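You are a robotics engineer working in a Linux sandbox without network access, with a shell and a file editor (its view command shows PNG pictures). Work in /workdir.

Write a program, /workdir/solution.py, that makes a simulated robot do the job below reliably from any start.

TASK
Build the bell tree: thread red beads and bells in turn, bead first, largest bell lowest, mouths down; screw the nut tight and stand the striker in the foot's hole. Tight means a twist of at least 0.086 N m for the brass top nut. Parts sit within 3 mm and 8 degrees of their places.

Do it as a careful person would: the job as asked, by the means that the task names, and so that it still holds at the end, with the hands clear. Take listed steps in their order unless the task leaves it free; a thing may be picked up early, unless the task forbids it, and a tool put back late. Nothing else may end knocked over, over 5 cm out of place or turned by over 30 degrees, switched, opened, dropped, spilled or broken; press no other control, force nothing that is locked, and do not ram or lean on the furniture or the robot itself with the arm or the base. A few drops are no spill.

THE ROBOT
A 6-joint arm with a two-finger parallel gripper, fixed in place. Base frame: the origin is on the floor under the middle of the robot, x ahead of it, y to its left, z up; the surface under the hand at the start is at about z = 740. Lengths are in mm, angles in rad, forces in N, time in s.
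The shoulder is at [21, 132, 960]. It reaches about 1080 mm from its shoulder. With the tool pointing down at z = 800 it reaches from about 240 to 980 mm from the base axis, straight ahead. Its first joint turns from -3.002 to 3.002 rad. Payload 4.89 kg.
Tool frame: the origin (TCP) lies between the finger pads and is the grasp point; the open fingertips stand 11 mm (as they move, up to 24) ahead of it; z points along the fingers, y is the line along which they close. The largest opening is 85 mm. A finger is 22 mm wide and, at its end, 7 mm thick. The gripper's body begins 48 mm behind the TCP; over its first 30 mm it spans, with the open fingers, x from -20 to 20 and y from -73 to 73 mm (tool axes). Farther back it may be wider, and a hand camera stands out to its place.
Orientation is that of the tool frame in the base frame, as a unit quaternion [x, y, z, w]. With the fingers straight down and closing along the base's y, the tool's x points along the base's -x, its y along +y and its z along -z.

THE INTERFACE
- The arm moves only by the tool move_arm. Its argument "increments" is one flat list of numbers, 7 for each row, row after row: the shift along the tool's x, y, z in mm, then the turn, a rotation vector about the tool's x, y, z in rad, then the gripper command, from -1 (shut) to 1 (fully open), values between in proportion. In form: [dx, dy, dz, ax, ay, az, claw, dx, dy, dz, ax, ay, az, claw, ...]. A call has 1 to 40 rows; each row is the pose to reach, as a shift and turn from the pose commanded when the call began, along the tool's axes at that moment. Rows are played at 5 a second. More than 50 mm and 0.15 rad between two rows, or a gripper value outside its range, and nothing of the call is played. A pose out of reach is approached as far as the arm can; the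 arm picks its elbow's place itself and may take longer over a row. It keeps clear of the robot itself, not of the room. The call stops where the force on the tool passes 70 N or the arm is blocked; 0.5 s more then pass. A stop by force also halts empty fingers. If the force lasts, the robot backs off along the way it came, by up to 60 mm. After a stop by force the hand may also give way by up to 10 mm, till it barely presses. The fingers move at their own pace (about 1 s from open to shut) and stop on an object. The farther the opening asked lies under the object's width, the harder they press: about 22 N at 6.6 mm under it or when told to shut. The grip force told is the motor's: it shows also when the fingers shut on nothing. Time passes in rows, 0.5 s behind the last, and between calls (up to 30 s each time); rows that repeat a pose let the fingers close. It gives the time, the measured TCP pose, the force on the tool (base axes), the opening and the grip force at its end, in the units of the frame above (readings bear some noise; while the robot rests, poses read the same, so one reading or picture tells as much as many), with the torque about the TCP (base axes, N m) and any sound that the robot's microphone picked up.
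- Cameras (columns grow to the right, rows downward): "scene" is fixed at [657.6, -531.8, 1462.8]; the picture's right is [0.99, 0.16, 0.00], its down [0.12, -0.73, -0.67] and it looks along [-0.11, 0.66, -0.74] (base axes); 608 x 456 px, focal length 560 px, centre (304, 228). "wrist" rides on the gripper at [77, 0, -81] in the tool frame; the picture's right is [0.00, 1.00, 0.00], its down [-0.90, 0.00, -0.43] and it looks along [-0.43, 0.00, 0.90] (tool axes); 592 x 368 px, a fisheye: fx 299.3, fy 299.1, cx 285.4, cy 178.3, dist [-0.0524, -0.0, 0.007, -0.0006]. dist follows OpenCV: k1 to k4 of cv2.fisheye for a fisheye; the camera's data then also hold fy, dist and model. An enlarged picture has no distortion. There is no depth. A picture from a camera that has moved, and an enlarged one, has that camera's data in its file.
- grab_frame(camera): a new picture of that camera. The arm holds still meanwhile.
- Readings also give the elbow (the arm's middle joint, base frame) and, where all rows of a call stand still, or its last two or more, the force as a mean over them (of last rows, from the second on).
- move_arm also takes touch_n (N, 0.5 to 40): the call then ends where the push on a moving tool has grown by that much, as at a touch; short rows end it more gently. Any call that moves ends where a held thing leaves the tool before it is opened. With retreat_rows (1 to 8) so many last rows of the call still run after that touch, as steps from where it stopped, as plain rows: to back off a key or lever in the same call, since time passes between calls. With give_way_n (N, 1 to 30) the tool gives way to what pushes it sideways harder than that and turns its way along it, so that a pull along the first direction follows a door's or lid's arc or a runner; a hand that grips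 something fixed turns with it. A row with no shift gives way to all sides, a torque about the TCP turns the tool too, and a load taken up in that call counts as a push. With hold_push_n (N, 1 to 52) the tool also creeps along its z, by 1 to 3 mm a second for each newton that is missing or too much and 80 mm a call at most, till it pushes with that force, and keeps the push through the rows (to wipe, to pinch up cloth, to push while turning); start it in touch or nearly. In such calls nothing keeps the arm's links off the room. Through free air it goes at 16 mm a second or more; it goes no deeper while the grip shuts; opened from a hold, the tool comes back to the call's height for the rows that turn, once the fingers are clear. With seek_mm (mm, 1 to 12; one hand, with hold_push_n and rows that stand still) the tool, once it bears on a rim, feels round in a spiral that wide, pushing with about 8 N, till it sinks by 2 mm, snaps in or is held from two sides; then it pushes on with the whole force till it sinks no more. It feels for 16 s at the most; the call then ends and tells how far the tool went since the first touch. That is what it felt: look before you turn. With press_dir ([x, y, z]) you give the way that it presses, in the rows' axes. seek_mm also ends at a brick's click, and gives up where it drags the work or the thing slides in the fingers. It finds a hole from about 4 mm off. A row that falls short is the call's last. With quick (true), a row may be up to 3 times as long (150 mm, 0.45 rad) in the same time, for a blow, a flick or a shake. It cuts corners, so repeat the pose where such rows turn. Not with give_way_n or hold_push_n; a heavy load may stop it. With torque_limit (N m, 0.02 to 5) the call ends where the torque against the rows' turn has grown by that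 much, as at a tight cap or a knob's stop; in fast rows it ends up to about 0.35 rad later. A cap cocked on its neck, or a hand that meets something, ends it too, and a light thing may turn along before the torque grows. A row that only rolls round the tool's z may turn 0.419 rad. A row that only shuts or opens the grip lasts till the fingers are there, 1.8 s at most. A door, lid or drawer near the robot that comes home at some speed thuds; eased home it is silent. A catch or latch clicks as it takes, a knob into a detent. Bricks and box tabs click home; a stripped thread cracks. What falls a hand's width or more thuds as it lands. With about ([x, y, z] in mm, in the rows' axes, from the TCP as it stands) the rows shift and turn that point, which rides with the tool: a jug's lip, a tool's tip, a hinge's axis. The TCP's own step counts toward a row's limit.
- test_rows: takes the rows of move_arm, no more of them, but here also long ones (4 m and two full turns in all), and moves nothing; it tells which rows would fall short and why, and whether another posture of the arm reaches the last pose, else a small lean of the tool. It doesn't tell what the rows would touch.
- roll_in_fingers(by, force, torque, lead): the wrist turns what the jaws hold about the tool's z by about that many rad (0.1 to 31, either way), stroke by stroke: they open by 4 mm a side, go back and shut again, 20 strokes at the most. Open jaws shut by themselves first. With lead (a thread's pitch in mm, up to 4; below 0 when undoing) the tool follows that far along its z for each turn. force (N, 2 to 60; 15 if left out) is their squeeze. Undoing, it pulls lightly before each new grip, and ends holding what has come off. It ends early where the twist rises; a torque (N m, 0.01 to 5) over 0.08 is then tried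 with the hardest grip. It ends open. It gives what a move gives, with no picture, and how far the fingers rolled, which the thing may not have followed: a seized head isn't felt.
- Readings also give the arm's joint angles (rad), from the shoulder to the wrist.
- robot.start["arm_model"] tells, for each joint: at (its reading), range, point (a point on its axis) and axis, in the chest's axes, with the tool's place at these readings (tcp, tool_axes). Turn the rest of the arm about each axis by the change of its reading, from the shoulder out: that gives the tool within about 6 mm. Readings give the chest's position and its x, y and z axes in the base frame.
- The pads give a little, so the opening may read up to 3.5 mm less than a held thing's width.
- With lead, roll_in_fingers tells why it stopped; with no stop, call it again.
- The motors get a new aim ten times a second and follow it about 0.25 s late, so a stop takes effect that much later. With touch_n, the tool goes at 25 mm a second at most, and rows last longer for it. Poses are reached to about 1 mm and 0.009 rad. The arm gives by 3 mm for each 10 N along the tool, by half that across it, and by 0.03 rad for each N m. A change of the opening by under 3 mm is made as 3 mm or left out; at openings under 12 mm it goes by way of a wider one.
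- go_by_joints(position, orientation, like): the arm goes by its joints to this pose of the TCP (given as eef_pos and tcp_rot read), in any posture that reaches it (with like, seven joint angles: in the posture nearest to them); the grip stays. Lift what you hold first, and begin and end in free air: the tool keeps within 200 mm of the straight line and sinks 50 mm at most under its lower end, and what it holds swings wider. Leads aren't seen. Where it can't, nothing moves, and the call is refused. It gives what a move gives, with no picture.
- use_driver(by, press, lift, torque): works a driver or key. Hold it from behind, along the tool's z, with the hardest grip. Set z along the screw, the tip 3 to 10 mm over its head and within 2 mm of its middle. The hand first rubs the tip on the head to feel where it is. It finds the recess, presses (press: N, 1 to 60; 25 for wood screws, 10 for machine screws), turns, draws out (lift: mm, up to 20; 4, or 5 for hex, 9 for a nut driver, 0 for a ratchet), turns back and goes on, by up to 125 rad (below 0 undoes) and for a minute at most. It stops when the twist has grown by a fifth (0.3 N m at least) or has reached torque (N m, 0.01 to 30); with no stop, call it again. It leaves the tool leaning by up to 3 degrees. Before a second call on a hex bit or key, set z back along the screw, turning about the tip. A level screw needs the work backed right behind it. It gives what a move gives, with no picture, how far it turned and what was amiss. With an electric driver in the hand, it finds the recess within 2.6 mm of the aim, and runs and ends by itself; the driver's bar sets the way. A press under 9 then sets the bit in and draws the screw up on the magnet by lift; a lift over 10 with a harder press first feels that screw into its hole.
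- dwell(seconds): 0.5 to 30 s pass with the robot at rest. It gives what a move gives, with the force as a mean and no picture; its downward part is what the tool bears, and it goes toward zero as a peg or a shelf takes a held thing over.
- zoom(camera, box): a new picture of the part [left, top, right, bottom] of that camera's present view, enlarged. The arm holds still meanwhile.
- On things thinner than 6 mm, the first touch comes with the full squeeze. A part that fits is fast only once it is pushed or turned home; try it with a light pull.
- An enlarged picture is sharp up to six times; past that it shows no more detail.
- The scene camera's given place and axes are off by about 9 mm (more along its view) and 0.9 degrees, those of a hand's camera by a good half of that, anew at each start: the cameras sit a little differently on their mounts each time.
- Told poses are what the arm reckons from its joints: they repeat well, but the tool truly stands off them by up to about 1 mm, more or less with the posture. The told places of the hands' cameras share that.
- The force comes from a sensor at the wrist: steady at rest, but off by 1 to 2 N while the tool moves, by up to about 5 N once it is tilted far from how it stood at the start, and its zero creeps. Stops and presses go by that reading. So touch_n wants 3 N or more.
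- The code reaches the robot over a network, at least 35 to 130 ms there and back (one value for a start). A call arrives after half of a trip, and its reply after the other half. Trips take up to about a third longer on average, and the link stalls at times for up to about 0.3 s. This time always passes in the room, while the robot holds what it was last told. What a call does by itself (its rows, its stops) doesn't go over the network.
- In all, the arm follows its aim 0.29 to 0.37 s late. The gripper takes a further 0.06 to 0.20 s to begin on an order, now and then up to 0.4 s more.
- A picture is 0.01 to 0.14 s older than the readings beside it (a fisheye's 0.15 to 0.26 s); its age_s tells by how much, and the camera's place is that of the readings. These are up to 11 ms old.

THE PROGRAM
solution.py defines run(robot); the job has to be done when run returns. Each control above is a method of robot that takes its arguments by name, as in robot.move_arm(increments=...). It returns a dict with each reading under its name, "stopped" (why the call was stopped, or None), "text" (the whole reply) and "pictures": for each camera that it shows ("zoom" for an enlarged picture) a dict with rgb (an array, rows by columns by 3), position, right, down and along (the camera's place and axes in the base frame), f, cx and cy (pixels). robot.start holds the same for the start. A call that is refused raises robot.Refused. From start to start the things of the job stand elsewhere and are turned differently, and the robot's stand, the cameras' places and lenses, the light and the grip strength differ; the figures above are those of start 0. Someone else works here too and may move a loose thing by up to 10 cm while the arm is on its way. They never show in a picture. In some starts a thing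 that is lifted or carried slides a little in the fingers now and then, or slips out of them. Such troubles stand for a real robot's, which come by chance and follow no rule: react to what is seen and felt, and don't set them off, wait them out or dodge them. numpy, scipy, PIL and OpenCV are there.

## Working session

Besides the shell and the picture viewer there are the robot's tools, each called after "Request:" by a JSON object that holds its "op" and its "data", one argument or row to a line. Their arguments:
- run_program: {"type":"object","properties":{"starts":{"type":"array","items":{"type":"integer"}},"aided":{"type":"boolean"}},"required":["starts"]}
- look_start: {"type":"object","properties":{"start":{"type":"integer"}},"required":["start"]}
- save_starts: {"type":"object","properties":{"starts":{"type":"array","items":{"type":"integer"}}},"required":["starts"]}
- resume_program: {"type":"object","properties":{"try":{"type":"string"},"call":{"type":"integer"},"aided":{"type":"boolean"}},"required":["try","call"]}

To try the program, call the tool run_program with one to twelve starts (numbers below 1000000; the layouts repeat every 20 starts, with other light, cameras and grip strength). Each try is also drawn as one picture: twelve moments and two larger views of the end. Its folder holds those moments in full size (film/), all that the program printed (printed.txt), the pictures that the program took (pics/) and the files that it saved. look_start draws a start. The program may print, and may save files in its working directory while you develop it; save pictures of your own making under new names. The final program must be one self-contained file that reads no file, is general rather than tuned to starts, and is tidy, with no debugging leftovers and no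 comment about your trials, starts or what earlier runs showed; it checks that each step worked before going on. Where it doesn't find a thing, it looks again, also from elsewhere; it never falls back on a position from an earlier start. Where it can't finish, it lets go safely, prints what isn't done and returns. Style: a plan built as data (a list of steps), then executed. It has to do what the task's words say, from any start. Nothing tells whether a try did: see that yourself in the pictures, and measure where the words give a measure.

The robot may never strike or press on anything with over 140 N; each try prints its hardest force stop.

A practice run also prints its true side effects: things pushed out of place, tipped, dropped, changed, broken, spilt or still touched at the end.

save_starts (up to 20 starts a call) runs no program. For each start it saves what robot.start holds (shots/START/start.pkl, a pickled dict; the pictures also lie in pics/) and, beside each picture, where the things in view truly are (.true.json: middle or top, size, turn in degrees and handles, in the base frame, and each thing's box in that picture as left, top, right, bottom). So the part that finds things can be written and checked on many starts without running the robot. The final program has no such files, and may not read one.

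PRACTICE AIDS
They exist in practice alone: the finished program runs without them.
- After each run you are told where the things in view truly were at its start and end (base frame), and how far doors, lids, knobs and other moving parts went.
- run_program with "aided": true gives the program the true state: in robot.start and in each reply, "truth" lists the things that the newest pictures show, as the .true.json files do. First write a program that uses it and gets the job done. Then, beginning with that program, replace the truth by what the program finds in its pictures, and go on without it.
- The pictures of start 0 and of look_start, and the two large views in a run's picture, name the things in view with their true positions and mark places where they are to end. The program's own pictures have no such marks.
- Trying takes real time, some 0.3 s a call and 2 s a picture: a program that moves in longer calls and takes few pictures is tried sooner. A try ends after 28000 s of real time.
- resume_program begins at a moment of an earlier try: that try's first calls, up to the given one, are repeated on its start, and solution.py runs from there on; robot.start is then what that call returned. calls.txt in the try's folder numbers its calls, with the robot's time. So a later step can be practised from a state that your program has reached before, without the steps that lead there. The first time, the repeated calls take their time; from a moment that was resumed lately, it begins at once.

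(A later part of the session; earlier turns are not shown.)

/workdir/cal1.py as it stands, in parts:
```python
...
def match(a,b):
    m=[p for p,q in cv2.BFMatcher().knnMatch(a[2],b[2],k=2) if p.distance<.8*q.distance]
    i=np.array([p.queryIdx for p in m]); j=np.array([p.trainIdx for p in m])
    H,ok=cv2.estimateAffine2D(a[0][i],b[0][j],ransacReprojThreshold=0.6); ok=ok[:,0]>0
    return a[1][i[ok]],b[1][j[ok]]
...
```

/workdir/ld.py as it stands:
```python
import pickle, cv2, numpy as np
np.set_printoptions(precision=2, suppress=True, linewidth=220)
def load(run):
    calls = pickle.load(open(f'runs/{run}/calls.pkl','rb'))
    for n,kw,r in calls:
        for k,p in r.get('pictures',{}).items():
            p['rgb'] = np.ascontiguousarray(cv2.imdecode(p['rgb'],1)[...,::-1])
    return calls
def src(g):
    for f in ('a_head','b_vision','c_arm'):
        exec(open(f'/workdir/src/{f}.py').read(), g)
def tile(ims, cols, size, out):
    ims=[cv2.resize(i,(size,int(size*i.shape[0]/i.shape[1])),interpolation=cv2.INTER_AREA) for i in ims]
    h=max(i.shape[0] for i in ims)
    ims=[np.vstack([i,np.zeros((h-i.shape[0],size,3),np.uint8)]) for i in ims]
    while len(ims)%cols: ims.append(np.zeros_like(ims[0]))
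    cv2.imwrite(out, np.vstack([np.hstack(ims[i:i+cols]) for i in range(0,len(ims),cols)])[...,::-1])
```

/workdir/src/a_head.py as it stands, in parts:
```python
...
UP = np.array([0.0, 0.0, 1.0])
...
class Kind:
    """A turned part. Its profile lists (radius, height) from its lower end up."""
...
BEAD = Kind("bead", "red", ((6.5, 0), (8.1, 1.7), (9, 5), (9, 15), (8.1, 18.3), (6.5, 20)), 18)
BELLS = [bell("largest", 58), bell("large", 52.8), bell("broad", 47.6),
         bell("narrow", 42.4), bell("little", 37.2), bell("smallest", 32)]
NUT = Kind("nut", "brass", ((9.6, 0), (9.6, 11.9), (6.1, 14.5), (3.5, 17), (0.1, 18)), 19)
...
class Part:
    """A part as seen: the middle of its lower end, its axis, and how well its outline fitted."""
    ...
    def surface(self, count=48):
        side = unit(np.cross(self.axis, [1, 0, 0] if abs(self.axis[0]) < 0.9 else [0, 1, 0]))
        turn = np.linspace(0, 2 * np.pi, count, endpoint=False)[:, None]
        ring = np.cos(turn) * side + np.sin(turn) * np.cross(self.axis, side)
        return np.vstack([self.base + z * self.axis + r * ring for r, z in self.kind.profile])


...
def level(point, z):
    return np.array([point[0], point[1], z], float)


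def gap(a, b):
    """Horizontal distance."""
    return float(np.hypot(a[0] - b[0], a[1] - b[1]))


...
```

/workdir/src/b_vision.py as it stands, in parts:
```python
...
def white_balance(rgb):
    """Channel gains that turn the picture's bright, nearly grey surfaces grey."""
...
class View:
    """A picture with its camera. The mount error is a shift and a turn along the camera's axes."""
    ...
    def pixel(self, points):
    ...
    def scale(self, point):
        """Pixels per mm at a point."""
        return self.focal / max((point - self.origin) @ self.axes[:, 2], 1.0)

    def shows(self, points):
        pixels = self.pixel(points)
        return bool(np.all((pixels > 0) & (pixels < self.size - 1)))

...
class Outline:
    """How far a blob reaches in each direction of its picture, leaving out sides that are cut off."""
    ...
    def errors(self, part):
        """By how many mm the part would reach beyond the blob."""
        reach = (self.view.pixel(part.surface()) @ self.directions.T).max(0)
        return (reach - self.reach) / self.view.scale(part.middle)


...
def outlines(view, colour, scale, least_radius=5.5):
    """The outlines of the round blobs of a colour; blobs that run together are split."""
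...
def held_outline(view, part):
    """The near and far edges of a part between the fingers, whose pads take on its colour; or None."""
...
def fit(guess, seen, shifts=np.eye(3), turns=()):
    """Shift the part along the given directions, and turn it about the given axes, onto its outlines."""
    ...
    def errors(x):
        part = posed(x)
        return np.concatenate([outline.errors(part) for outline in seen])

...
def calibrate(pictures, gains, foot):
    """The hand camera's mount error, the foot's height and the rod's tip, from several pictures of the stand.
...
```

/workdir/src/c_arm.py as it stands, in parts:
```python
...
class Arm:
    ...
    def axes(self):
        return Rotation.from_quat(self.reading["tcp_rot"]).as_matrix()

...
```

```bash
cd /workdir && cat > an.py <<'EOF'
import sys,re,numpy as np
for run in sys.argv[1:]:
    print('#####',run)
    step='';shown=True;ref={};last=''
    def out(l):
        global shown
        if not shown: print(step); shown=True
        print(l[:230])
    for l in open(f'runs/{run}/dbg.txt').read().split('\n'):
        if l.startswith('====='): step=l;shown=False;ref={};continue
        m=re.match(r'\s+#(\d+)',l)
        if m: last=m.group(1)
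        m=re.match(r'    TRUE held (.*) \[(.*)\] tilt (\d+)',l)
        if m:
            name=m.group(1)
            if not any(w in step for w in name.split() if w not in('chime','brass','red')) : continue
            v=np.array([float(x) for x in m.group(2).split()]+[int(m.group(3))/2])
            if name not in ref: ref[name]=v
            elif np.abs(v-ref[name]).max()>1.9: out(f'   #{last} SLID {name} {ref[name][:3]} -> {v[:3]} tilt {m.group(3)}'); ref[name]=v
        elif l.startswith('    TRUE new'):
            v=[float(x) for x in re.search(r'\[(.*)\]',l).group(1).split()]
            if v[2]<772 or 'stand' in l or int(l.split()[-1])>3: out(f'   #{last} '+l.strip())
        elif l.startswith('      #'):
            if '!!' in l and 'thud' not in l and 'calibrate' not in step and 'roll_' not in l: out(re.sub(r'; the commanded.*','',l.strip()).replace('the force on the tool changed by as much as was asked','touch'))
        elif l.startswith(('  look','  free','  width','tip','survey','  held','track','  roll','hole','  ok')):
            if l.startswith('track') and np.abs([float(x) for x in re.search(r'\[(.*?)\]',l).group(1).split()]).max()>1: out(l)
        elif l.strip(): out(l)
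EOF
python3 an.py 010_start{2,3,4,5,6,7}
```

```text
##### 010_start2
===== calibrate the camera
calib [ 0.14  1.49 -0.45 -0.01 -0.01 -0.01] 0.26 rise 0.01 foot [734.02 -42.56 765.68]
===== thread a bead
track [ 1.06 -0.47  0.  ] 954
===== thread the large bell
track [-1.17 -0.31  0.  ] 748
===== thread a bead
track [1.13 0.27 0.  ] 669
===== thread the little bell
#291 move_ 347.0 [734.9, -42.0, 946.1] F [-1.0, -0.6, -1.2] Mz 0.0 w 35.9 38.8 {'touch_n': 7} !! stopped in row 12: touch
  TOUCH at -15.2 [-1.0, -0.6, -1.2]
#293 move_ 355.6 [734.7, -42.5, 904.9] F [-0.4, -0.4, 0.7] Mz 0.0 w 35.9 39.1 {'hold_push_n': 5, 'seek_mm': 3} !! the tool went since the first touch: [-0.3, -0.5, -32.9] stopped in row 3: it sank and bears again, or is held from 
===== thread a bead
track [1.77 0.92 0.  ] 600
===== thread the smallest bell
track [-1.82 -0.73  0.  ] 601
track [1.41 0.44 0.  ] 595
===== screw the nut tight
track [-1.53 -0.35  0.  ] 594
#365 move_ 435.0 [734.9, -42.3, 959.6] F [-0.4, -0.1, -0.6] Mz 0.0 w 18.8 38.7 {'touch_n': 3} !! stopped in row 10: touch
  nut touch -3.5
===== stand the striker in its hole
#391 move_ 620.8 [727.6, -97.2, 846.7] F [-0.5, 0.4, -0.2] Mz 0.0 w 17.7 39.0 {'touch_n': 6} !! stopped in row 17: touch
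  striker depth -20.1
##### 010_start3
===== calibrate the camera
calib [ 0.6  -0.29 -2.92 -0.01  0.01  0.01] 0.27 rise -0.65 foot [676.88  -1.12 765.68]
===== thread the large bell
track [ 1.23 -0.09  0.  ] 700
===== thread a bead
track [-1.03  0.14  0.  ] 666
===== thread the narrow bell
track [-1.05 -0.46  0.  ] 657
===== thread a bead
#267 move_ 320.8 [677.7, -1.7, 952.6] F [0.0, -0.4, 0.2] Mz 0.01 w 18.0 37.1 {'touch_n': 7} !! stopped in row 8: touch
  TOUCH at -10.8 [0.0, -0.4, 0.2]
#269 move_ 331.7 [677.0, -2.5, 900.1] F [0.6, 0.6, 1.1] Mz 0.0 w 18.0 36.7 {'hold_push_n': 5, 'seek_mm': 3} !! the tool went since the first touch: [-0.5, -1.0, 0.2] stopped in row 3: it sank and bears again, or is held from two s
===== thread a bead
track [0.68 1.32 0.  ] 582
===== thread the smallest bell
track [-0.9  -1.33  0.  ] 584
===== screw the nut tight
#365 move_ 441.3 [677.4, -2.0, 959.1] F [0.2, 0.3, 0.2] Mz 0.0 w 18.9 36.8 {'touch_n': 3} !! stopped in row 10: touch
  nut touch -3.4
===== stand the striker in its hole
#391 move_ 626.2 [677.0, -56.1, 846.0] F [-0.2, 0.7, 1.7] Mz 0.04 w 17.1 36.8 {'touch_n': 6} !! stopped in row 17: touch
  striker depth -20.6
##### 010_start4
===== calibrate the camera
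calib [-2.62  5.56 -0.29  0.01 -0.   -0.  ] 0.26 rise -7.22 foot [636.03 111.85 765.68]
===== thread a bead
#75 move_ 87.7 [635.5, 112.3, 960.3] F [1.1, 0.3, -0.4] Mz 0.0 w 17.2 33.6 {'touch_n': 7} !! stopped in row 7: touch
  TOUCH at -4.11 [1.1, 0.3, -0.4]
#77 move_ 103.4 [637.9, 112.7, 888.7] F [-4.4, -1.1, -0.3] Mz 0.01 w 17.2 33.4 {'hold_push_n': 5, 'seek_mm': 3} !! the tool went since the first touch: [2.0, 0.3, 0.3] stopped in row 3: it sank and bears again, or is held from two
===== thread the largest bell
track [ 1.49 -0.24  0.  ] 718
===== thread a bead
track [-1.35  0.11  0.  ] 729
===== thread a bead
track [-1.18 -0.12  0.  ] 725
##### 010_start5
===== calibrate the camera
calib [ 0.5   3.27 -1.66  0.    0.    0.  ] 0.17 rise 4.68 foot [419.17 653.03 765.48]
##### 010_start6
===== calibrate the camera
calib [  3.93   1.58 -12.11   0.01   0.    -0.  ] 0.23 rise 11.68 foot [704.35  59.   765.98]
===== thread the largest bell
   #92 SLID largest chime bell [-0.07 -0.15 21.9 ] -> [ 0.05 -0.23 26.7 ] tilt 0
#99 move_ 115.3 [705.0, 58.3, 947.8] F [0.1, -0.7, -0.8] Mz 0.03 w 55.8 24.3 {'touch_n': 7} !! stopped in row 11: touch
  TOUCH at -13.76 [0.1, -0.7, -0.8]
#101 move_ 130.7 [704.5, 59.3, 888.8] F [1.6, -2.7, -1.1] Mz 0.02 w 55.8 24.7 {'hold_push_n': 5, 'seek_mm': 3} !! the tool went since the first touch: [-0.7, 0.9, 0.2] stopped in row 3: it sank and bears again, or is held from two
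===== thread the large bell
   #134 TRUE new large chime bell [787. 227. 768.] tilt 0
#151 move_ 186.2 [786.6, 228.4, 803.8] F [0.3, 0.7, 0.1] Mz 0.02 w 16.0 0.8  !! stopped in row 1: the held thing left the tool
##### 010_start7
```

```bash
cd /workdir && grep '^track' runs/010_start2/dbg.txt | awk '{printf "%s %s %s | ", $2,$3,$4}'; echo; grep -n -A14 '#88 ' runs/010_start6/dbg.txt | cut -c1-170; sed -n '/===== thread the large bell/,$p' runs/010_start6/dbg.txt | cut -c1-200;  sed -n '/===== thread the broad bell/,$p' runs/010_start4/dbg.txt | grep -v '^      #' | cut -c1-400; tail -22 runs/010_start5/dbg.txt | cut -c1-150
```

```text
[-0.08 0.2 0. | [ 1.06 -0.47 | [-0.92 0.73 0. | [ 0.68 -0.1 | [-0.34 -0.13 0. | [0.94 0.04 0. | [-1.17 -0.31 0. | [-0.13 0.63 0. | [0.01 0.15 0. | [1.13 0.27 0. | [-0.92 -0.07 0. | [ 0.38 -0.26 | [-0.26 -0.16 0. | [0.44 0.14 0. | [-0.26 -0.1 0. | [ 0.32 -0.42 | [-0.27 -0.18 0. | [ 0.63 -0.11 | [-0.61 -0.17 0. | [0.74 0.25 0. | [-0.86 -0.31 0. | [1.77 0.92 0. | [-1.82 -0.73 0. | [1.41 0.44 0. | [-1.53 -0.35 0. | [ 0.43 -0. | 
123:      #88 move_ 101.2 [720.3, 299.9, 803.6] F [0.4, -0.1, 0.7] Mz 0.03 w 76.8 0.0  
124-      #89 move_ 102.9 [720.3, 299.7, 779.8] F [0.5, 0.8, 0.5] Mz 0.02 w 76.8 0.3 {'touch_n': 5} 
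125-      #90 move_ 104.8 [719.9, 300.1, 779.9] F [-0.1, 0.3, 0.1] Mz 0.01 w 56.9 27.5  
126-    TRUE held largest chime bell [-0.07 -0.15 21.9 ] tilt 0
127-  width 56.9
128-      #91 zoom
129-    TRUE held largest chime bell [-0.07 -0.15 21.9 ] tilt 0
130-  held [ 0.06  0.   21.92] flat [-0.23  0.54 21.92] 0.31 free [ 0.68  1.07 20.49] 0.01
131-      #92 move_ 106.1 [720.0, 300.2, 799.7] F [0.4, -0.2, -0.8] Mz -0.01 w 55.8 24.6  
132-    TRUE held largest chime bell [ 0.05 -0.23 26.7 ] tilt 0
133-      #93 move_ 107.8 [719.8, 300.2, 985.1] F [0.1, 0.1, -0.7] Mz 0.02 w 55.8 24.4  
134-    TRUE held largest chime bell [-0.15 -0.25 26.1 ] tilt 0
135-      #94 move_ 109.8 [735.0, 61.5, 985.1] F [0.1, 0.7, -0.4] Mz 0.02 w 55.8 24.9  
136-    TRUE held largest chime bell [-0.04  0.5  26.1 ] tilt 0
137-      #95 dwell 110.8 [735.1, 61.9, 985.1] F [0.1, 0.8, -0.3] Mz 0.02 w 55.8 24.2 {'seconds': 0.5} 
===== thread the large bell
      #131 move_ 166.6 [816.4, 220.0, 985.2] F [0.7, 1.2, 0.6] Mz 0.02 w 77.6 0.0  
      #132 move_ 167.9 [816.3, 219.9, 898.4] F [0.0, 0.6, 1.0] Mz 0.02 w 77.6 0.1  
      #133 zoom
  look large bell [814.64 217.87 757.98] 0.14
      #134 move_ 169.6 [815.0, 217.9, 833.4] F [0.3, 0.6, 0.4] Mz 0.01 w 77.6 0.2  
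    TRUE new large chime bell [787. 227. 768.] tilt 0
      #135 zoom
  look large bell [786.76 228.19 757.98] 0.17
      #136 move_ 171.5 [814.5, 217.5, 1014.9] F [0.4, 0.2, -0.4] Mz 0.02 w 77.6 0.0  
      #137 move_ 173.1 [844.5, 219.8, 1015.2] F [-0.6, -0.3, 0.0] Mz 0.02 w 85.0 0.1  
      #138 zoom
survey [814.64 217.87 757.98] [('large bell', [787.0, 228.0, 758.0], 0.14), ('narrow bell', [807.0, 308.0, 758.0], 0.16), ('smallest bell', [728.0, 210.0, 758.0], 0.11)]
      #139 move_ 174.4 [786.7, 228.2, 985.4] F [0.5, 1.2, 0.5] Mz 0.02 w 77.2 0.0  
      #140 move_ 175.7 [787.1, 228.3, 898.2] F [-0.5, 0.2, 0.7] Mz 0.03 w 77.2 0.1  
      #141 zoom
  look large bell [786.52 228.34 757.98] 0.13
      #142 move_ 177.4 [787.1, 228.4, 832.8] F [0.0, 1.2, 0.4] Mz 0.02 w 77.2 0.0  
      #143 zoom
  look large bell [786.6  228.3  757.98] 0.17
      #144 move_ 178.9 [787.1, 228.4, 832.8] F [-0.1, 1.4, 0.4] Mz 0.02 w 77.2 0.0  
      #145 zoom
  look large bell [786.6  228.3  757.98] 0.17
  free [786.21 228.3  758.93] 0.1
      #146 move_ 180.7 [786.8, 228.2, 805.0] F [-0.2, 1.4, 1.5] Mz 0.02 w 71.4 0.0  
      #147 move_ 182.4 [787.0, 228.5, 781.1] F [-1.0, 0.3, 0.4] Mz 0.03 w 71.4 0.0 {'touch_n': 5} 
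      #148 move_ 184.3 [786.9, 228.5, 781.1] F [-0.6, -0.1, 0.5] Mz 0.04 w 51.1 27.4  
    TRUE held large chime bell [-0.14  0.49 23.1 ] tilt 0
  width 51.1
      #149 zoom
    TRUE held large chime bell [-0.14  0.49 23.1 ] tilt 0
  held [ 0.31  0.   23.12] flat [ 0.35  0.56 23.12] 0.26 free [ 1.21  0.98 21.79] 0.02
      #150 move_ 185.6 [786.6, 228.4, 800.7] F [0.6, 0.3, -0.2] Mz 0.01 w 46.4 1.3  
      #151 move_ 186.2 [786.6, 228.4, 803.8] F [0.3, 0.7, 0.1] Mz 0.02 w 16.0 0.8  !! stopped in row 1: the held thing left the tool; the commanded pose is now the measured one
      #152 dwell 188.7 [786.7, 228.4, 804.0] F [0.0, 1.0, -0.2] Mz 0.02 w 0.0 19.8 {'seconds': 2} 
      #153 grab_frame
      #154 grab_frame
      #155 move_ 191.0 [786.2, 228.6, 1045.1] F [-0.1, 0.6, -0.2] Mz 0.01 w 0.0 20.0  
      #156 grab_frame
===== thread the broad bell
survey [598.63 323.48 765.68] [('narrow bell', [502.0, 265.0, 758.0], 1.39), ('little bell', [505.0, 354.0, 758.0], 0.14), ('narrow bell', [680.0, 344.0, 758.0], 0.22), ('smallest bell', [587.0, 260.0, 758.0], 0.11)]
survey [673.93 -99.88 765.68] [('bead', [591.0, -163.0, 758.0], 0.18), ('striker', [662.0, -150.0, 743.0], 0.35), ('nut', [669.0, -59.0, 758.0], 0.37)]
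survey [598.63 323.48 765.68] [('narrow bell', [503.0, 264.0, 758.0], 1.1), ('little bell', [506.0, 353.0, 758.0], 0.14), ('narrow bell', [682.0, 342.0, 758.0], 0.25), ('smallest bell', [588.0, 258.0, 758.0], 0.11)]
survey [673.93 -99.88 765.68] [('bead', [591.0, -164.0, 758.0], 0.17), ('striker', [662.0, -150.0, 743.0], 0.38), ('nut', [669.0, -59.0, 758.0], 0.34)]
survey [598.63 323.48 765.68] [('narrow bell', [503.0, 264.0, 758.0], 1.12), ('little bell', [506.0, 354.0, 758.0], 0.16), ('narrow bell', [682.0, 343.0, 758.0], 0.24), ('smallest bell', [588.0, 258.0, 758.0], 0.13)]
survey [673.93 -99.88 765.68] [('bead', [592.0, -164.0, 758.0], 0.18), ('striker', [662.0, -151.0, 743.0], 0.58), ('nut', [669.0, -60.0, 758.0], 0.29)]
survey [598.63 323.48 765.68] [('narrow bell', [503.0, 264.0, 758.0], 1.13), ('little bell', [506.0, 353.0, 758.0], 0.15), ('narrow bell', [682.0, 342.0, 758.0], 0.27), ('smallest bell', [588.0, 258.0, 758.0], 0.1)]
survey [673.93 -99.88 765.68] [('bead', [592.0, -165.0, 758.0], 0.17), ('striker', [662.0, -151.0, 743.0], 0.55), ('nut', [670.0, -60.0, 758.0], 0.29)]
      #218 zoom
    TRUE held red spacer bead [-0.43 -0.83 26.2 ] tilt 0
  held [ 0.07 -1.44 26.62] flat [ 0.27 -0.27 26.62] 0.06 free [ 0.21 -0.27 26.7 ] 0.06
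      #219 move_ 276.8 [419.1, 653.2, 968.3] F [0.3, 0.6, 0.3] Mz 0.0 w 17.6 22.4  
    TRUE held red spacer bead [-0.3  -0.89 26.3 ] tilt 0
      #220 move_ 279.2 [419.3, 653.9, 949.3] F [-0.3, 0.3, 0.1] Mz 0.01 w 17.6 21.9 {'touch_n': 7} 
    TRUE held red spacer bead [-0.49 -0.55 26.3 ] tilt 0
      #221 move_ 282.4 [419.1, 653.9, 893.1] F [-0.1, 0.2, 0.2] Mz 0.01 w 17.6 21.0 {'touch_n': 7} 
    TRUE held red spacer bead [ 0.24 -1.26 26.1 ] tilt 0
      #222 move_ 284.2 [419.0, 653.9, 893.1] F [0.1, 0.2, 0.2] Mz 0.0 w 33.7 0.0  
    TRUE new red spacer bead [419. 654. 857.] tilt 0
      #223 move_ 285.7 [418.9, 654.0, 984.3] F [0.2, 0.4, -0.2] Mz -0.02 w 33.7 0.1  
      #224 move_ 286.7 [435.7, 678.2, 984.4] F [-0.3, 0.6, -0.4] Mz -0.01 w 33.7 0.0  
      #225 zoom
track [-0.08 -0.05  0.  ] 711
===== thread the narrow bell
      #226 move_ 289.1 [324.6, 843.7, 984.7] F [0.4, 0.2, -0.5] Mz 0.0 w 66.4 0.0  
      #227 dwell 291.7 [324.6, 843.6, 984.5] F [0.4, 0.4, -0.1] Mz 0.0 w 66.4 0.0 {'seconds': 2} 
      #228 grab_frame
      #229 grab_frame
      #230 move_ 293.0 [324.2, 841.4, 993.1] F [0.4, 0.4, -0.8] Mz -0.02 w 66.4 0.1  
      #231 grab_frame
```

```bash
cd /workdir && python3 - <<'EOF'
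import pickle,json,glob,numpy as np
for s in range(20):
    st=pickle.load(open(f'shots/{s}/start.pkl','rb'))
    if s==0: print(st['arm_model'])
    th=json.load(open(glob.glob(f'shots/{s}/pics/*scene*.true.json')[0]))['things']
    r={t['name']:np.hypot(*t['centre'][:2]) for t in th}
    stand=[t for t in th if 'stand' in t['name']][0]['centre']
    ps=[t for t in th if 'board' not in t['name'] and 'stand' not in t['name']]
    print(s,st['chest position'],st['eef_pos'],'stand',stand[:2],round(np.hypot(*stand[:2])),'r max',round(max(np.hypot(*t['centre'][:2]) for t in ps)),'near',round(min(np.hypot(t['centre'][0]-stand[0],t['centre'][1]-stand[1]) for t in ps)),'far',round(max(np.hypot(t['centre'][0]-stand[0],t['centre'][1]-stand[1]) for t in ps)),len(ps))
EOF
```

```text
{'at': [0.28676, -0.07994, 0.0, 2.04762, 1.96821, 1.57062, 0.28693], 'range': [[-2.96706, 2.96706], [-1.65806, 1.95477], [0.0, 0.0], [0.03491, 2.86234], [-1.15192, 4.76475], [-2.96706, 2.96706], [-3.05433, 3.05433]], 'point': [[60.0, 0.0, 0.0], [21.0, 132.4, 0.0], [21.0, 132.4, 0.0], [25.5, -2.9, 423.6], [372.2, 99.4, 272.1], [336.3, 221.2, 272.1], [432.3, 249.5, 172.2]], 'axis': [[0.0, 0.0, 1.0], [-0.2829, 0.9592, 0.0], [0.0, 0.0, 0.0], [-0.2829, 0.9592, 0.0], [0.2829, -0.9592, 0.0], [-0.9592, -0.2829, -0.0006], [0.0006, 0.0003, -1.0]], 'slides': [False, False, False, False, False, False, False], 'tcp': [432.4, 249.6, 30.2], 'tool_axes': [[-1.0, 0.0001, -0.0006], [0.0001, 1.0, 0.0003], [0.0006, 0.0003, -1.0]]}
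0 [-0.0, -0.2, 960.0] [432.5, 249.6, 990.1] stand [744.0, 72.0] 747 r max 851 near 143 far 298 14
1 [-0.1, -0.0, 960.1] [453.6, -361.3, 1009.9] stand [571.0, 8.0] 571 r max 729 near 136 far 285 14
2 [0.1, -0.1, 959.9] [402.9, 247.5, 1061.3] stand [734.0, -42.0] 735 r max 870 near 134 far 268 14
3 [-0.0, 0.2, 960.0] [609.5, 171.8, 1070.2] stand [676.0, -2.0] 676 r max 857 near 125 far 281 14
4 [0.1, -0.0, 960.0] [446.8, 389.8, 1090.7] stand [636.0, 113.0] 646 r max 763 near 147 far 291 14
5 [0.0, -0.1, 959.9] [428.0, 308.4, 997.8] stand [420.0, 654.0] 777 r max 930 near 140 far 281 14
6 [0.1, -0.1, 960.0] [498.8, -318.7, 1078.0] stand [704.0, 58.0] 706 r max 863 near 138 far 279 14
7 [0.1, -0.1, 960.0] [521.8, 232.9, 988.4] stand [615.0, -39.0] 616 r max 728 near 144 far 280 14
8 [-0.1, -0.2, 960.0] [591.9, -171.2, 1009.9] stand [596.0, 9.0] 596 r max 728 near 134 far 272 14
9 [0.1, 0.3, 960.0] [502.8, -90.8, 999.6] stand [763.0, 4.0] 763 r max 863 near 143 far 286 14
10 [0.0, -0.1, 959.8] [621.2, -128.1, 1011.6] stand [633.0, -38.0] 634 r max 731 near 142 far 282 14
11 [-0.0, -0.1, 959.8] [594.4, -247.2, 1016.3] stand [574.0, 14.0] 574 r max 757 near 149 far 286 14
12 [0.1, 0.1, 960.1] [324.5, -392.5, 1077.2] stand [745.0, -43.0] 746 r max 834 near 138 far 282 14
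13 [0.2, -0.1, 960.0] [349.1, 330.8, 1076.5] stand [650.0, 65.0] 653 r max 820 near 140 far 278 14
14 [-0.0, -0.2, 960.1] [601.7, -223.7, 1092.2] stand [691.0, 97.0] 698 r max 876 near 135 far 270 14
15 [-0.0, 0.1, 960.2] [560.5, -1.7, 1066.8] stand [760.0, 11.0] 760 r max 882 near 149 far 297 14
16 [-0.0, -0.1, 959.9] [401.0, -351.4, 1077.3] stand [688.0, 14.0] 688 r max 822 near 136 far 701 15
17 [-0.1, -0.1, 960.1] [587.7, -61.8, 1074.7] stand [694.0, 122.0] 705 r max 880 near 145 far 282 14
18 [0.1, -0.0, 959.9] [446.0, 238.2, 998.0] stand [694.0, 20.0] 694 r max 834 near 141 far 282 14
19 [0.0, 0.1, 960.1] [435.2, 288.7, 1029.4] stand [579.0, 62.0] 582 r max 758 near 138 far 271 14
```

```bash
cd /workdir
grep -n 'TRUE new\|^      #[0-9]* move' runs/010_start7/dbg.txt | cut -c1-110 | head -40; grep 'held \[' runs/010_start6/dbg.txt | sed -n '3,4p'; sed -n '/#66 /,/#77 /p' runs/010_start4/dbg.txt | cut -c1-150; grep -h 'roll\|hole\|striker' runs/010_start2/dbg.txt | cut -c1-170 | grep -v survey
```

```text
3:      #2 move_ 4.1 [521.7, 232.7, 1047.3] F [0.0, -0.1, -0.4] Mz -0.02 w 85.3 0.0  
4:      #3 move_ 6.2 [590.7, -33.3, 1046.7] F [-0.2, 0.5, -0.7] Mz 0.0 w 85.3 0.1  
7:      #5 move_ 7.5 [627.8, -40.1, 986.6] F [-0.1, 0.7, 0.3] Mz 0.0 w 85.3 0.1  
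10:      #8 move_ 12.1 [627.9, -39.8, 987.1] F [0.0, 0.2, -0.1] Mz 0.0 w 85.3 0.1  
13:      #11 move_ 15.3 [627.8, -39.8, 987.1] F [-0.2, 0.4, -0.4] Mz 0.0 w 85.3 0.1  
16:      #14 move_ 19.9 [627.8, -39.8, 987.1] F [-0.4, 0.4, -0.1] Mz 0.01 w 85.3 0.0  
19:      #17 move_ 23.1 [627.8, -39.7, 986.8] F [0.1, 0.9, -0.2] Mz 0.0 w 85.3 0.0  
22:      #20 move_ 25.3 [627.7, -39.7, 1057.2] F [0.4, 0.1, -1.4] Mz -0.03 w 85.3 0.0  
23:      #21 move_ 28.8 [647.4, -41.3, 1056.7] F [-0.4, 0.7, -0.2] Mz 0.02 w 85.3 0.0  
26:      #24 move_ 31.2 [600.7, 11.5, 985.1] F [0.2, -0.4, 0.2] Mz 0.0 w 85.3 0.1  
27:      #25 move_ 32.1 [600.8, 11.6, 982.1] F [0.1, 0.6, 0.4] Mz 0.02 w 85.3 0.1  
30:      #28 move_ 34.5 [594.6, -88.4, 984.9] F [0.4, 0.5, -0.4] Mz -0.01 w 85.3 0.1  
31:      #29 move_ 35.4 [594.6, -88.2, 982.0] F [0.0, 0.4, 0.5] Mz 0.01 w 85.3 0.1  
34:      #32 move_ 37.5 [542.5, -34.2, 984.7] F [0.1, 0.1, -0.3] Mz 0.02 w 85.3 0.0  
35:      #33 move_ 38.8 [543.0, -34.2, 886.7] F [0.5, 0.2, 0.1] Mz 0.03 w 85.3 0.0  
38:      #36 move_ 41.8 [542.7, -34.7, 982.0] F [0.3, 0.3, -0.6] Mz -0.01 w 85.3 0.0  
39:      #37 move_ 43.0 [627.2, -39.7, 981.1] F [-0.4, 0.5, -0.2] Mz -0.01 w 60.3 0.1  
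46:      #44 move_ 48.0 [627.2, -39.5, 1042.0] F [0.1, 0.4, -1.1] Mz -0.02 w 60.3 0.1  
  held [ 0.06  0.   21.92] flat [-0.23  0.54 21.92] 0.31 free [ 0.68  1.07 20.49] 0.01
  held [-0.23  0.54 21.92] flat [ 2.19  1.24 21.92] 0.59 free [ 0.9   0.91 24.58] 0.02
      #66 move_ 78.6 [603.8, -33.7, 783.4] F [0.2, 0.1, 0.5] Mz 0.0 w 17.2 34.1  
    TRUE held red spacer bead [ 0.84 -0.19 25.4 ] tilt 0
  width 17.2
      #67 zoom
    TRUE held red spacer bead [ 0.84 -0.19 25.4 ] tilt 0
  held [ 0.31  0.   25.72] flat [ 0.32 -1.51 25.72] 0.32 free [-1.12 -1.04 27.73] 0.26
      #68 move_ 79.8 [603.9, -33.6, 804.3] F [0.0, 0.4, 0.2] Mz -0.01 w 17.2 33.8  
    TRUE held red spacer bead [ 0.96 -0.27 25.3 ] tilt 0
      #69 move_ 81.5 [602.6, -33.3, 985.0] F [0.0, 0.3, 0.1] Mz -0.01 w 17.2 33.9  
    TRUE held red spacer bead [ 0.55  0.33 26.  ] tilt 0
      #70 move_ 83.1 [665.2, 118.2, 984.0] F [0.3, -0.1, 0.0] Mz 0.01 w 17.2 33.8  
    TRUE held red spacer bead [ 1.21  0.11 25.  ] tilt 1
      #71 dwell 84.2 [665.3, 117.7, 983.8] F [-0.1, -0.6, -0.1] Mz 0.01 w 17.2 33.4 {'seconds': 0.5} 
    TRUE held red spacer bead [ 1.22  0.63 25.8 ] tilt 1
      #72 zoom
    TRUE held red spacer bead [ 1.22  0.63 25.8 ] tilt 1
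track [ 0.42 -0.08  0.  ] 1041
      #73 zoom
    TRUE held red spacer bead [ 1.22  0.63 25.8 ] tilt 1
  held [-1.12 -1.04 27.73] flat [-0.85 -0.72 27.73] 0.18 free [ 0.24 -0.67 26.18] 0.07
      #74 move_ 85.8 [635.0, 111.8, 968.8] F [0.0, 0.4, 0.1] Mz 0.0 w 17.2 34.1  
    TRUE held red spacer bead [ 0.94  0.46 25.8 ] tilt 1
      #75 move_ 87.7 [635.5, 112.3, 960.3] F [1.1, 0.3, -0.4] Mz 0.0 w 17.2 33.6 {'touch_n': 7} !! stopped in row 7: the force on the tool changed by 
    TRUE held red spacer bead [ 0.54 -0.12 25.3 ] tilt 0
  TOUCH at -4.11 [1.1, 0.3, -0.4]
      #76 zoom
    TRUE held red spacer bead [ 0.54 -0.12 25.3 ] tilt 0
      #77 move_ 103.4 [637.9, 112.7, 888.7] F [-4.4, -1.1, -0.3] Mz 0.01 w 17.2 33.4 {'hold_push_n': 5, 'seek_mm': 3} !! the tool went since the first
      #366 roll_ 498.7 [734.8, -42.0, 956.2] F [-0.6, -0.2, -0.2] Mz -0.04 w 28.9 0.1 {'by': 31, 'force': 15, 'torque': 0.13, 'lead': 1.0} !! fingers rolled: 18.5 strokes
  roll -6.9 ['chest axes: [[1.0, 0.0, 0.0], [0.0, 1.0, 0.0], [0.0, 0.0, 1.0]]', 'fingers rolled: 18.5', 'strokes: 7']
      #367 roll_ 559.7 [735.0, -42.2, 954.5] F [0.0, -0.3, -0.3] Mz -0.01 w 28.9 0.1 {'by': 31, 'force': 15, 'torque': 0.13, 'lead': 1.0} !! fingers rolled: 15.708 stroke
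  roll -8.6 ['chest axes: [[1.0, 0.0, 0.0], [0.0, 1.0, 0.0], [0.0, 0.0, 1.0]]', 'fingers rolled: 15.708', 'strokes: 6']
      #368 roll_ 594.0 [734.6, -42.2, 954.2] F [0.0, -0.2, -0.4] Mz -0.01 w 28.3 0.0 {'by': 31, 'force': 15, 'torque': 0.13, 'lead': 1.0} !! fingers rolled: 3.543 strokes
  roll -8.9 ['fingers rolled: 3.543', 'strokes: 4', 'stopped: the twist at the wrist rose to the torque asked for']
===== stand the striker in its hole
hole [811.95 -40.44 765.68] 7.0 77.85
hole [727.18 -92.25 765.68] 0.5 50.41
  look striker [ 816.86 -285.66  742.68] 0.51
  look striker [ 816.97 -285.44  742.68] 0.74
  look striker [ 816.87 -285.49  742.68] 0.72
    TRUE held wooden striker [10.76  0.4  99.94] tilt 0
    TRUE held wooden striker [10.61  0.71 99.67] tilt 0
    TRUE held wooden striker [ 10.75  -0.32 100.26] tilt 1
    TRUE held wooden striker [10.45 -0.32 99.3 ] tilt 0
    TRUE held wooden striker [11.08 -0.08 99.84] tilt 0
    TRUE held wooden striker [11.08 -0.08 99.84] tilt 0
    TRUE held wooden striker [ 11.09   0.4  100.36] tilt 0
    TRUE held wooden striker [ 11.09   0.4  100.36] tilt 0
    TRUE held wooden striker [10.68  0.28 99.87] tilt 0
  striker depth -20.1
    TRUE new wooden striker [728. -92. 794.] tilt 0
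```

```bash
cd /workdir && cat > prof2.py <<'EOF'
from ld import *
import re
src(globals())
data=[]
for run in ['009_start1','010_start2','010_start3','010_start4','010_start5']:
    c=load(run)
    g=white_balance(c[0][2]['pictures']['wrist']['rgb'])
    idx=[i for i,(n,kw,r) in enumerate(c) if n=='zoom']
    line=[l for l in open(f'runs/{run}/dbg.txt') if l.startswith('calib')][0]
    rise=float(re.search(r'rise (\S+)',line).group(1)); foot=np.array([float(x) for x in re.search(r'foot \[(.*)\]',line).group(1).split()])
    pics=[c[i][2]['pictures']['zoom'] for i in idx[1:10]]
    me,z,e=calibrate(pics,g,level(foot,766))
    me=me+np.r_[View(pics[0]).axes.T@(rise*UP),0,0,0]
    pickle.dump((me,foot),open(f'runs/{run}/me.pkl','wb'))
    bz=foot[2]-8
    truth={t['name']:np.array(t['centre']) for k in c[:60] for t in k[2].get('truth',[])}
    kinds=[*BELLS,NUT,BEAD]
    for i in idx[12:]:
        j=i
        while 'width' not in c[j][2]: j-=1
        r0=c[j][2]; v=View(c[i][2]['pictures']['zoom'],g,me)
        ax=Rotation.from_quat(r0['tcp_rot']).as_matrix(); pos=np.array(r0['eef_pos'])
        if r0['finger_force']>10 and r0['width']>5:
            k=int(np.argmin([abs(k.grip_width-r0['width']) for k in kinds]))
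            if k==6 and i<330 or k==7 and i>352: k=13-k
            if pos[2]<800: z0=pos[2]-bz; continue
            if pos[2]<980: continue
            part=Part(kinds[k],pos+ax@[0,0,z0],-ax[:,2])
            if not v.shows(part.surface()) or i>372: continue
            o=held_outline(v,part)
            data.append((k,'hand',fit(part,[o],ax.T[:2]),o))
        elif pos[2]<900:
            for k,kind in enumerate(kinds[:7]):
                key=[n for n in truth if n.split()[0]==kind.name.split()[0] or (k==6 and 'nut' in n)]
                if not key: continue
                part=Part(kind,level(truth[key[0]],bz))
                if gap(part.base,pos)>5: continue
                os_=outlines(v,'brass',v.scale(part.middle))
                o=min(os_,key=lambda o:np.linalg.norm(o.middle-v.pixel(part.middle)))
                data.append((k,'hover',fit(part,[o],np.eye(3)[:2]),o))
for d in data: d[3].view.picture=dict(d[3].view.picture,rgb=None); d[3].view.hsv=None
pickle.dump([(k,t,p.base,p.axis,o.view.__dict__,o.directions,o.reach) for k,t,p,o in data],open('prof.pkl','wb'))
print(len(data))
EOF
python3 prof2.py && cat > prof3.py <<'EOF'
from ld import *
src(globals())
D=[]
for k,t,base,axis,vd,dirs,reach in pickle.load(open('prof.pkl','rb')):
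    v=View.__new__(View); v.__dict__=vd; o=Outline.__new__(Outline); o.view=v;o.directions=dirs;o.reach=reach
    D.append((k,t,base,axis,o))
Rs=[29,26.4,23.8,21.2,18.6,16]
def bellk(k,p):
    R=Rs[k]; u=(R-22.5)/6.5
    return Kind('b','brass',((R+p[0]+p[7]*u,0),(R-p[1]-p[2]*u,p[3]),(R-p[4]-p[5]*u,p[6]),(p[8],19.3),(6,20)),0)
def resid(part,o):
    e=o.errors(part); A=o.directions
    return e-A@np.linalg.lstsq(A,e,rcond=None)[0]
def res(p): return np.concatenate([resid(Part(bellk(k,p),b,a),o)*(1.5 if t=='hand' else 1) for k,t,b,a,o in D if k<6])
r=least_squares(res,[.4,2.2,0,10.3,3.1,0,12.5,0,6.7],loss='soft_l1',f_scale=0.2)
print(r.x,np.abs(r.fun).mean())
for k in range(8):
    for tt in('hand','hover'):
        out=[]
        for kk,t,b,a,o in D:
            if kk==k and t==tt:
                kind=bellk(k,r.x) if k<6 else [NUT,BEAD][k-6]
                out.append(fit(Part(kind,b,a),[o]).base[2]-b[2])
        if out: print(k,tt,np.array(out))
EOF
python3 prof3.py
```

```text
129
[ 0.39  2.58 -0.03 11.75  3.54 -0.52 13.3  -0.04  7.48] 0.08390557196275375
0 hand [ 0.   -0.17  0.2  -1.15 -0.27]
0 hover [ 0.24 -0.   -0.13 -0.03 -0.2  -0.21  0.09 -0.23 -0.11 -1.13 -1.04 -0.87 -0.25 -0.65 -0.53]
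1 hand [ 0.33 -0.08  0.14 -0.44 -0.  ]
1 hover [ 1.25  0.14  0.21  0.13 -0.22 -0.05  0.9   0.37  0.46 -0.46 -0.91 -0.58  0.1  -0.34 -0.28]
2 hand [0.1  0.12 0.87 0.03]
2 hover [ 1.18  0.44  0.46  0.9   0.48  0.28  0.54  0.64  0.67 -0.07 -0.06 -0.1 ]
3 hand [-0.68 -1.14 -1.29]
3 hover [ 0.4   0.26  0.35  0.86 -0.03 -0.17 -0.11 -0.21 -0.18]
4 hand [-0.84 -0.83 -0.71]
4 hover [ 1.09  0.17 -0.01  0.09 -0.14 -0.23 -1.05 -0.04  0.15]
5 hand [-0.49 -0.41  0.49]
5 hover [ 0.36 -0.22 -0.05  0.41 -0.43 -0.32 -0.73 -0.06 -0.05]
6 hand [-0.82 -0.81 -0.42]
6 hover [1.49 0.5  0.58 2.96 0.8  0.57 1.28 0.67 0.73]
7 hand [-0.26  0.03  0.16  0.    0.22 -0.11  0.45  0.34  0.4   0.25  0.07  0.41  0.97  1.13  0.98  0.7   1.32  1.26 -0.72 -0.65 -0.4   0.    0.35  0.1  -0.05]
```

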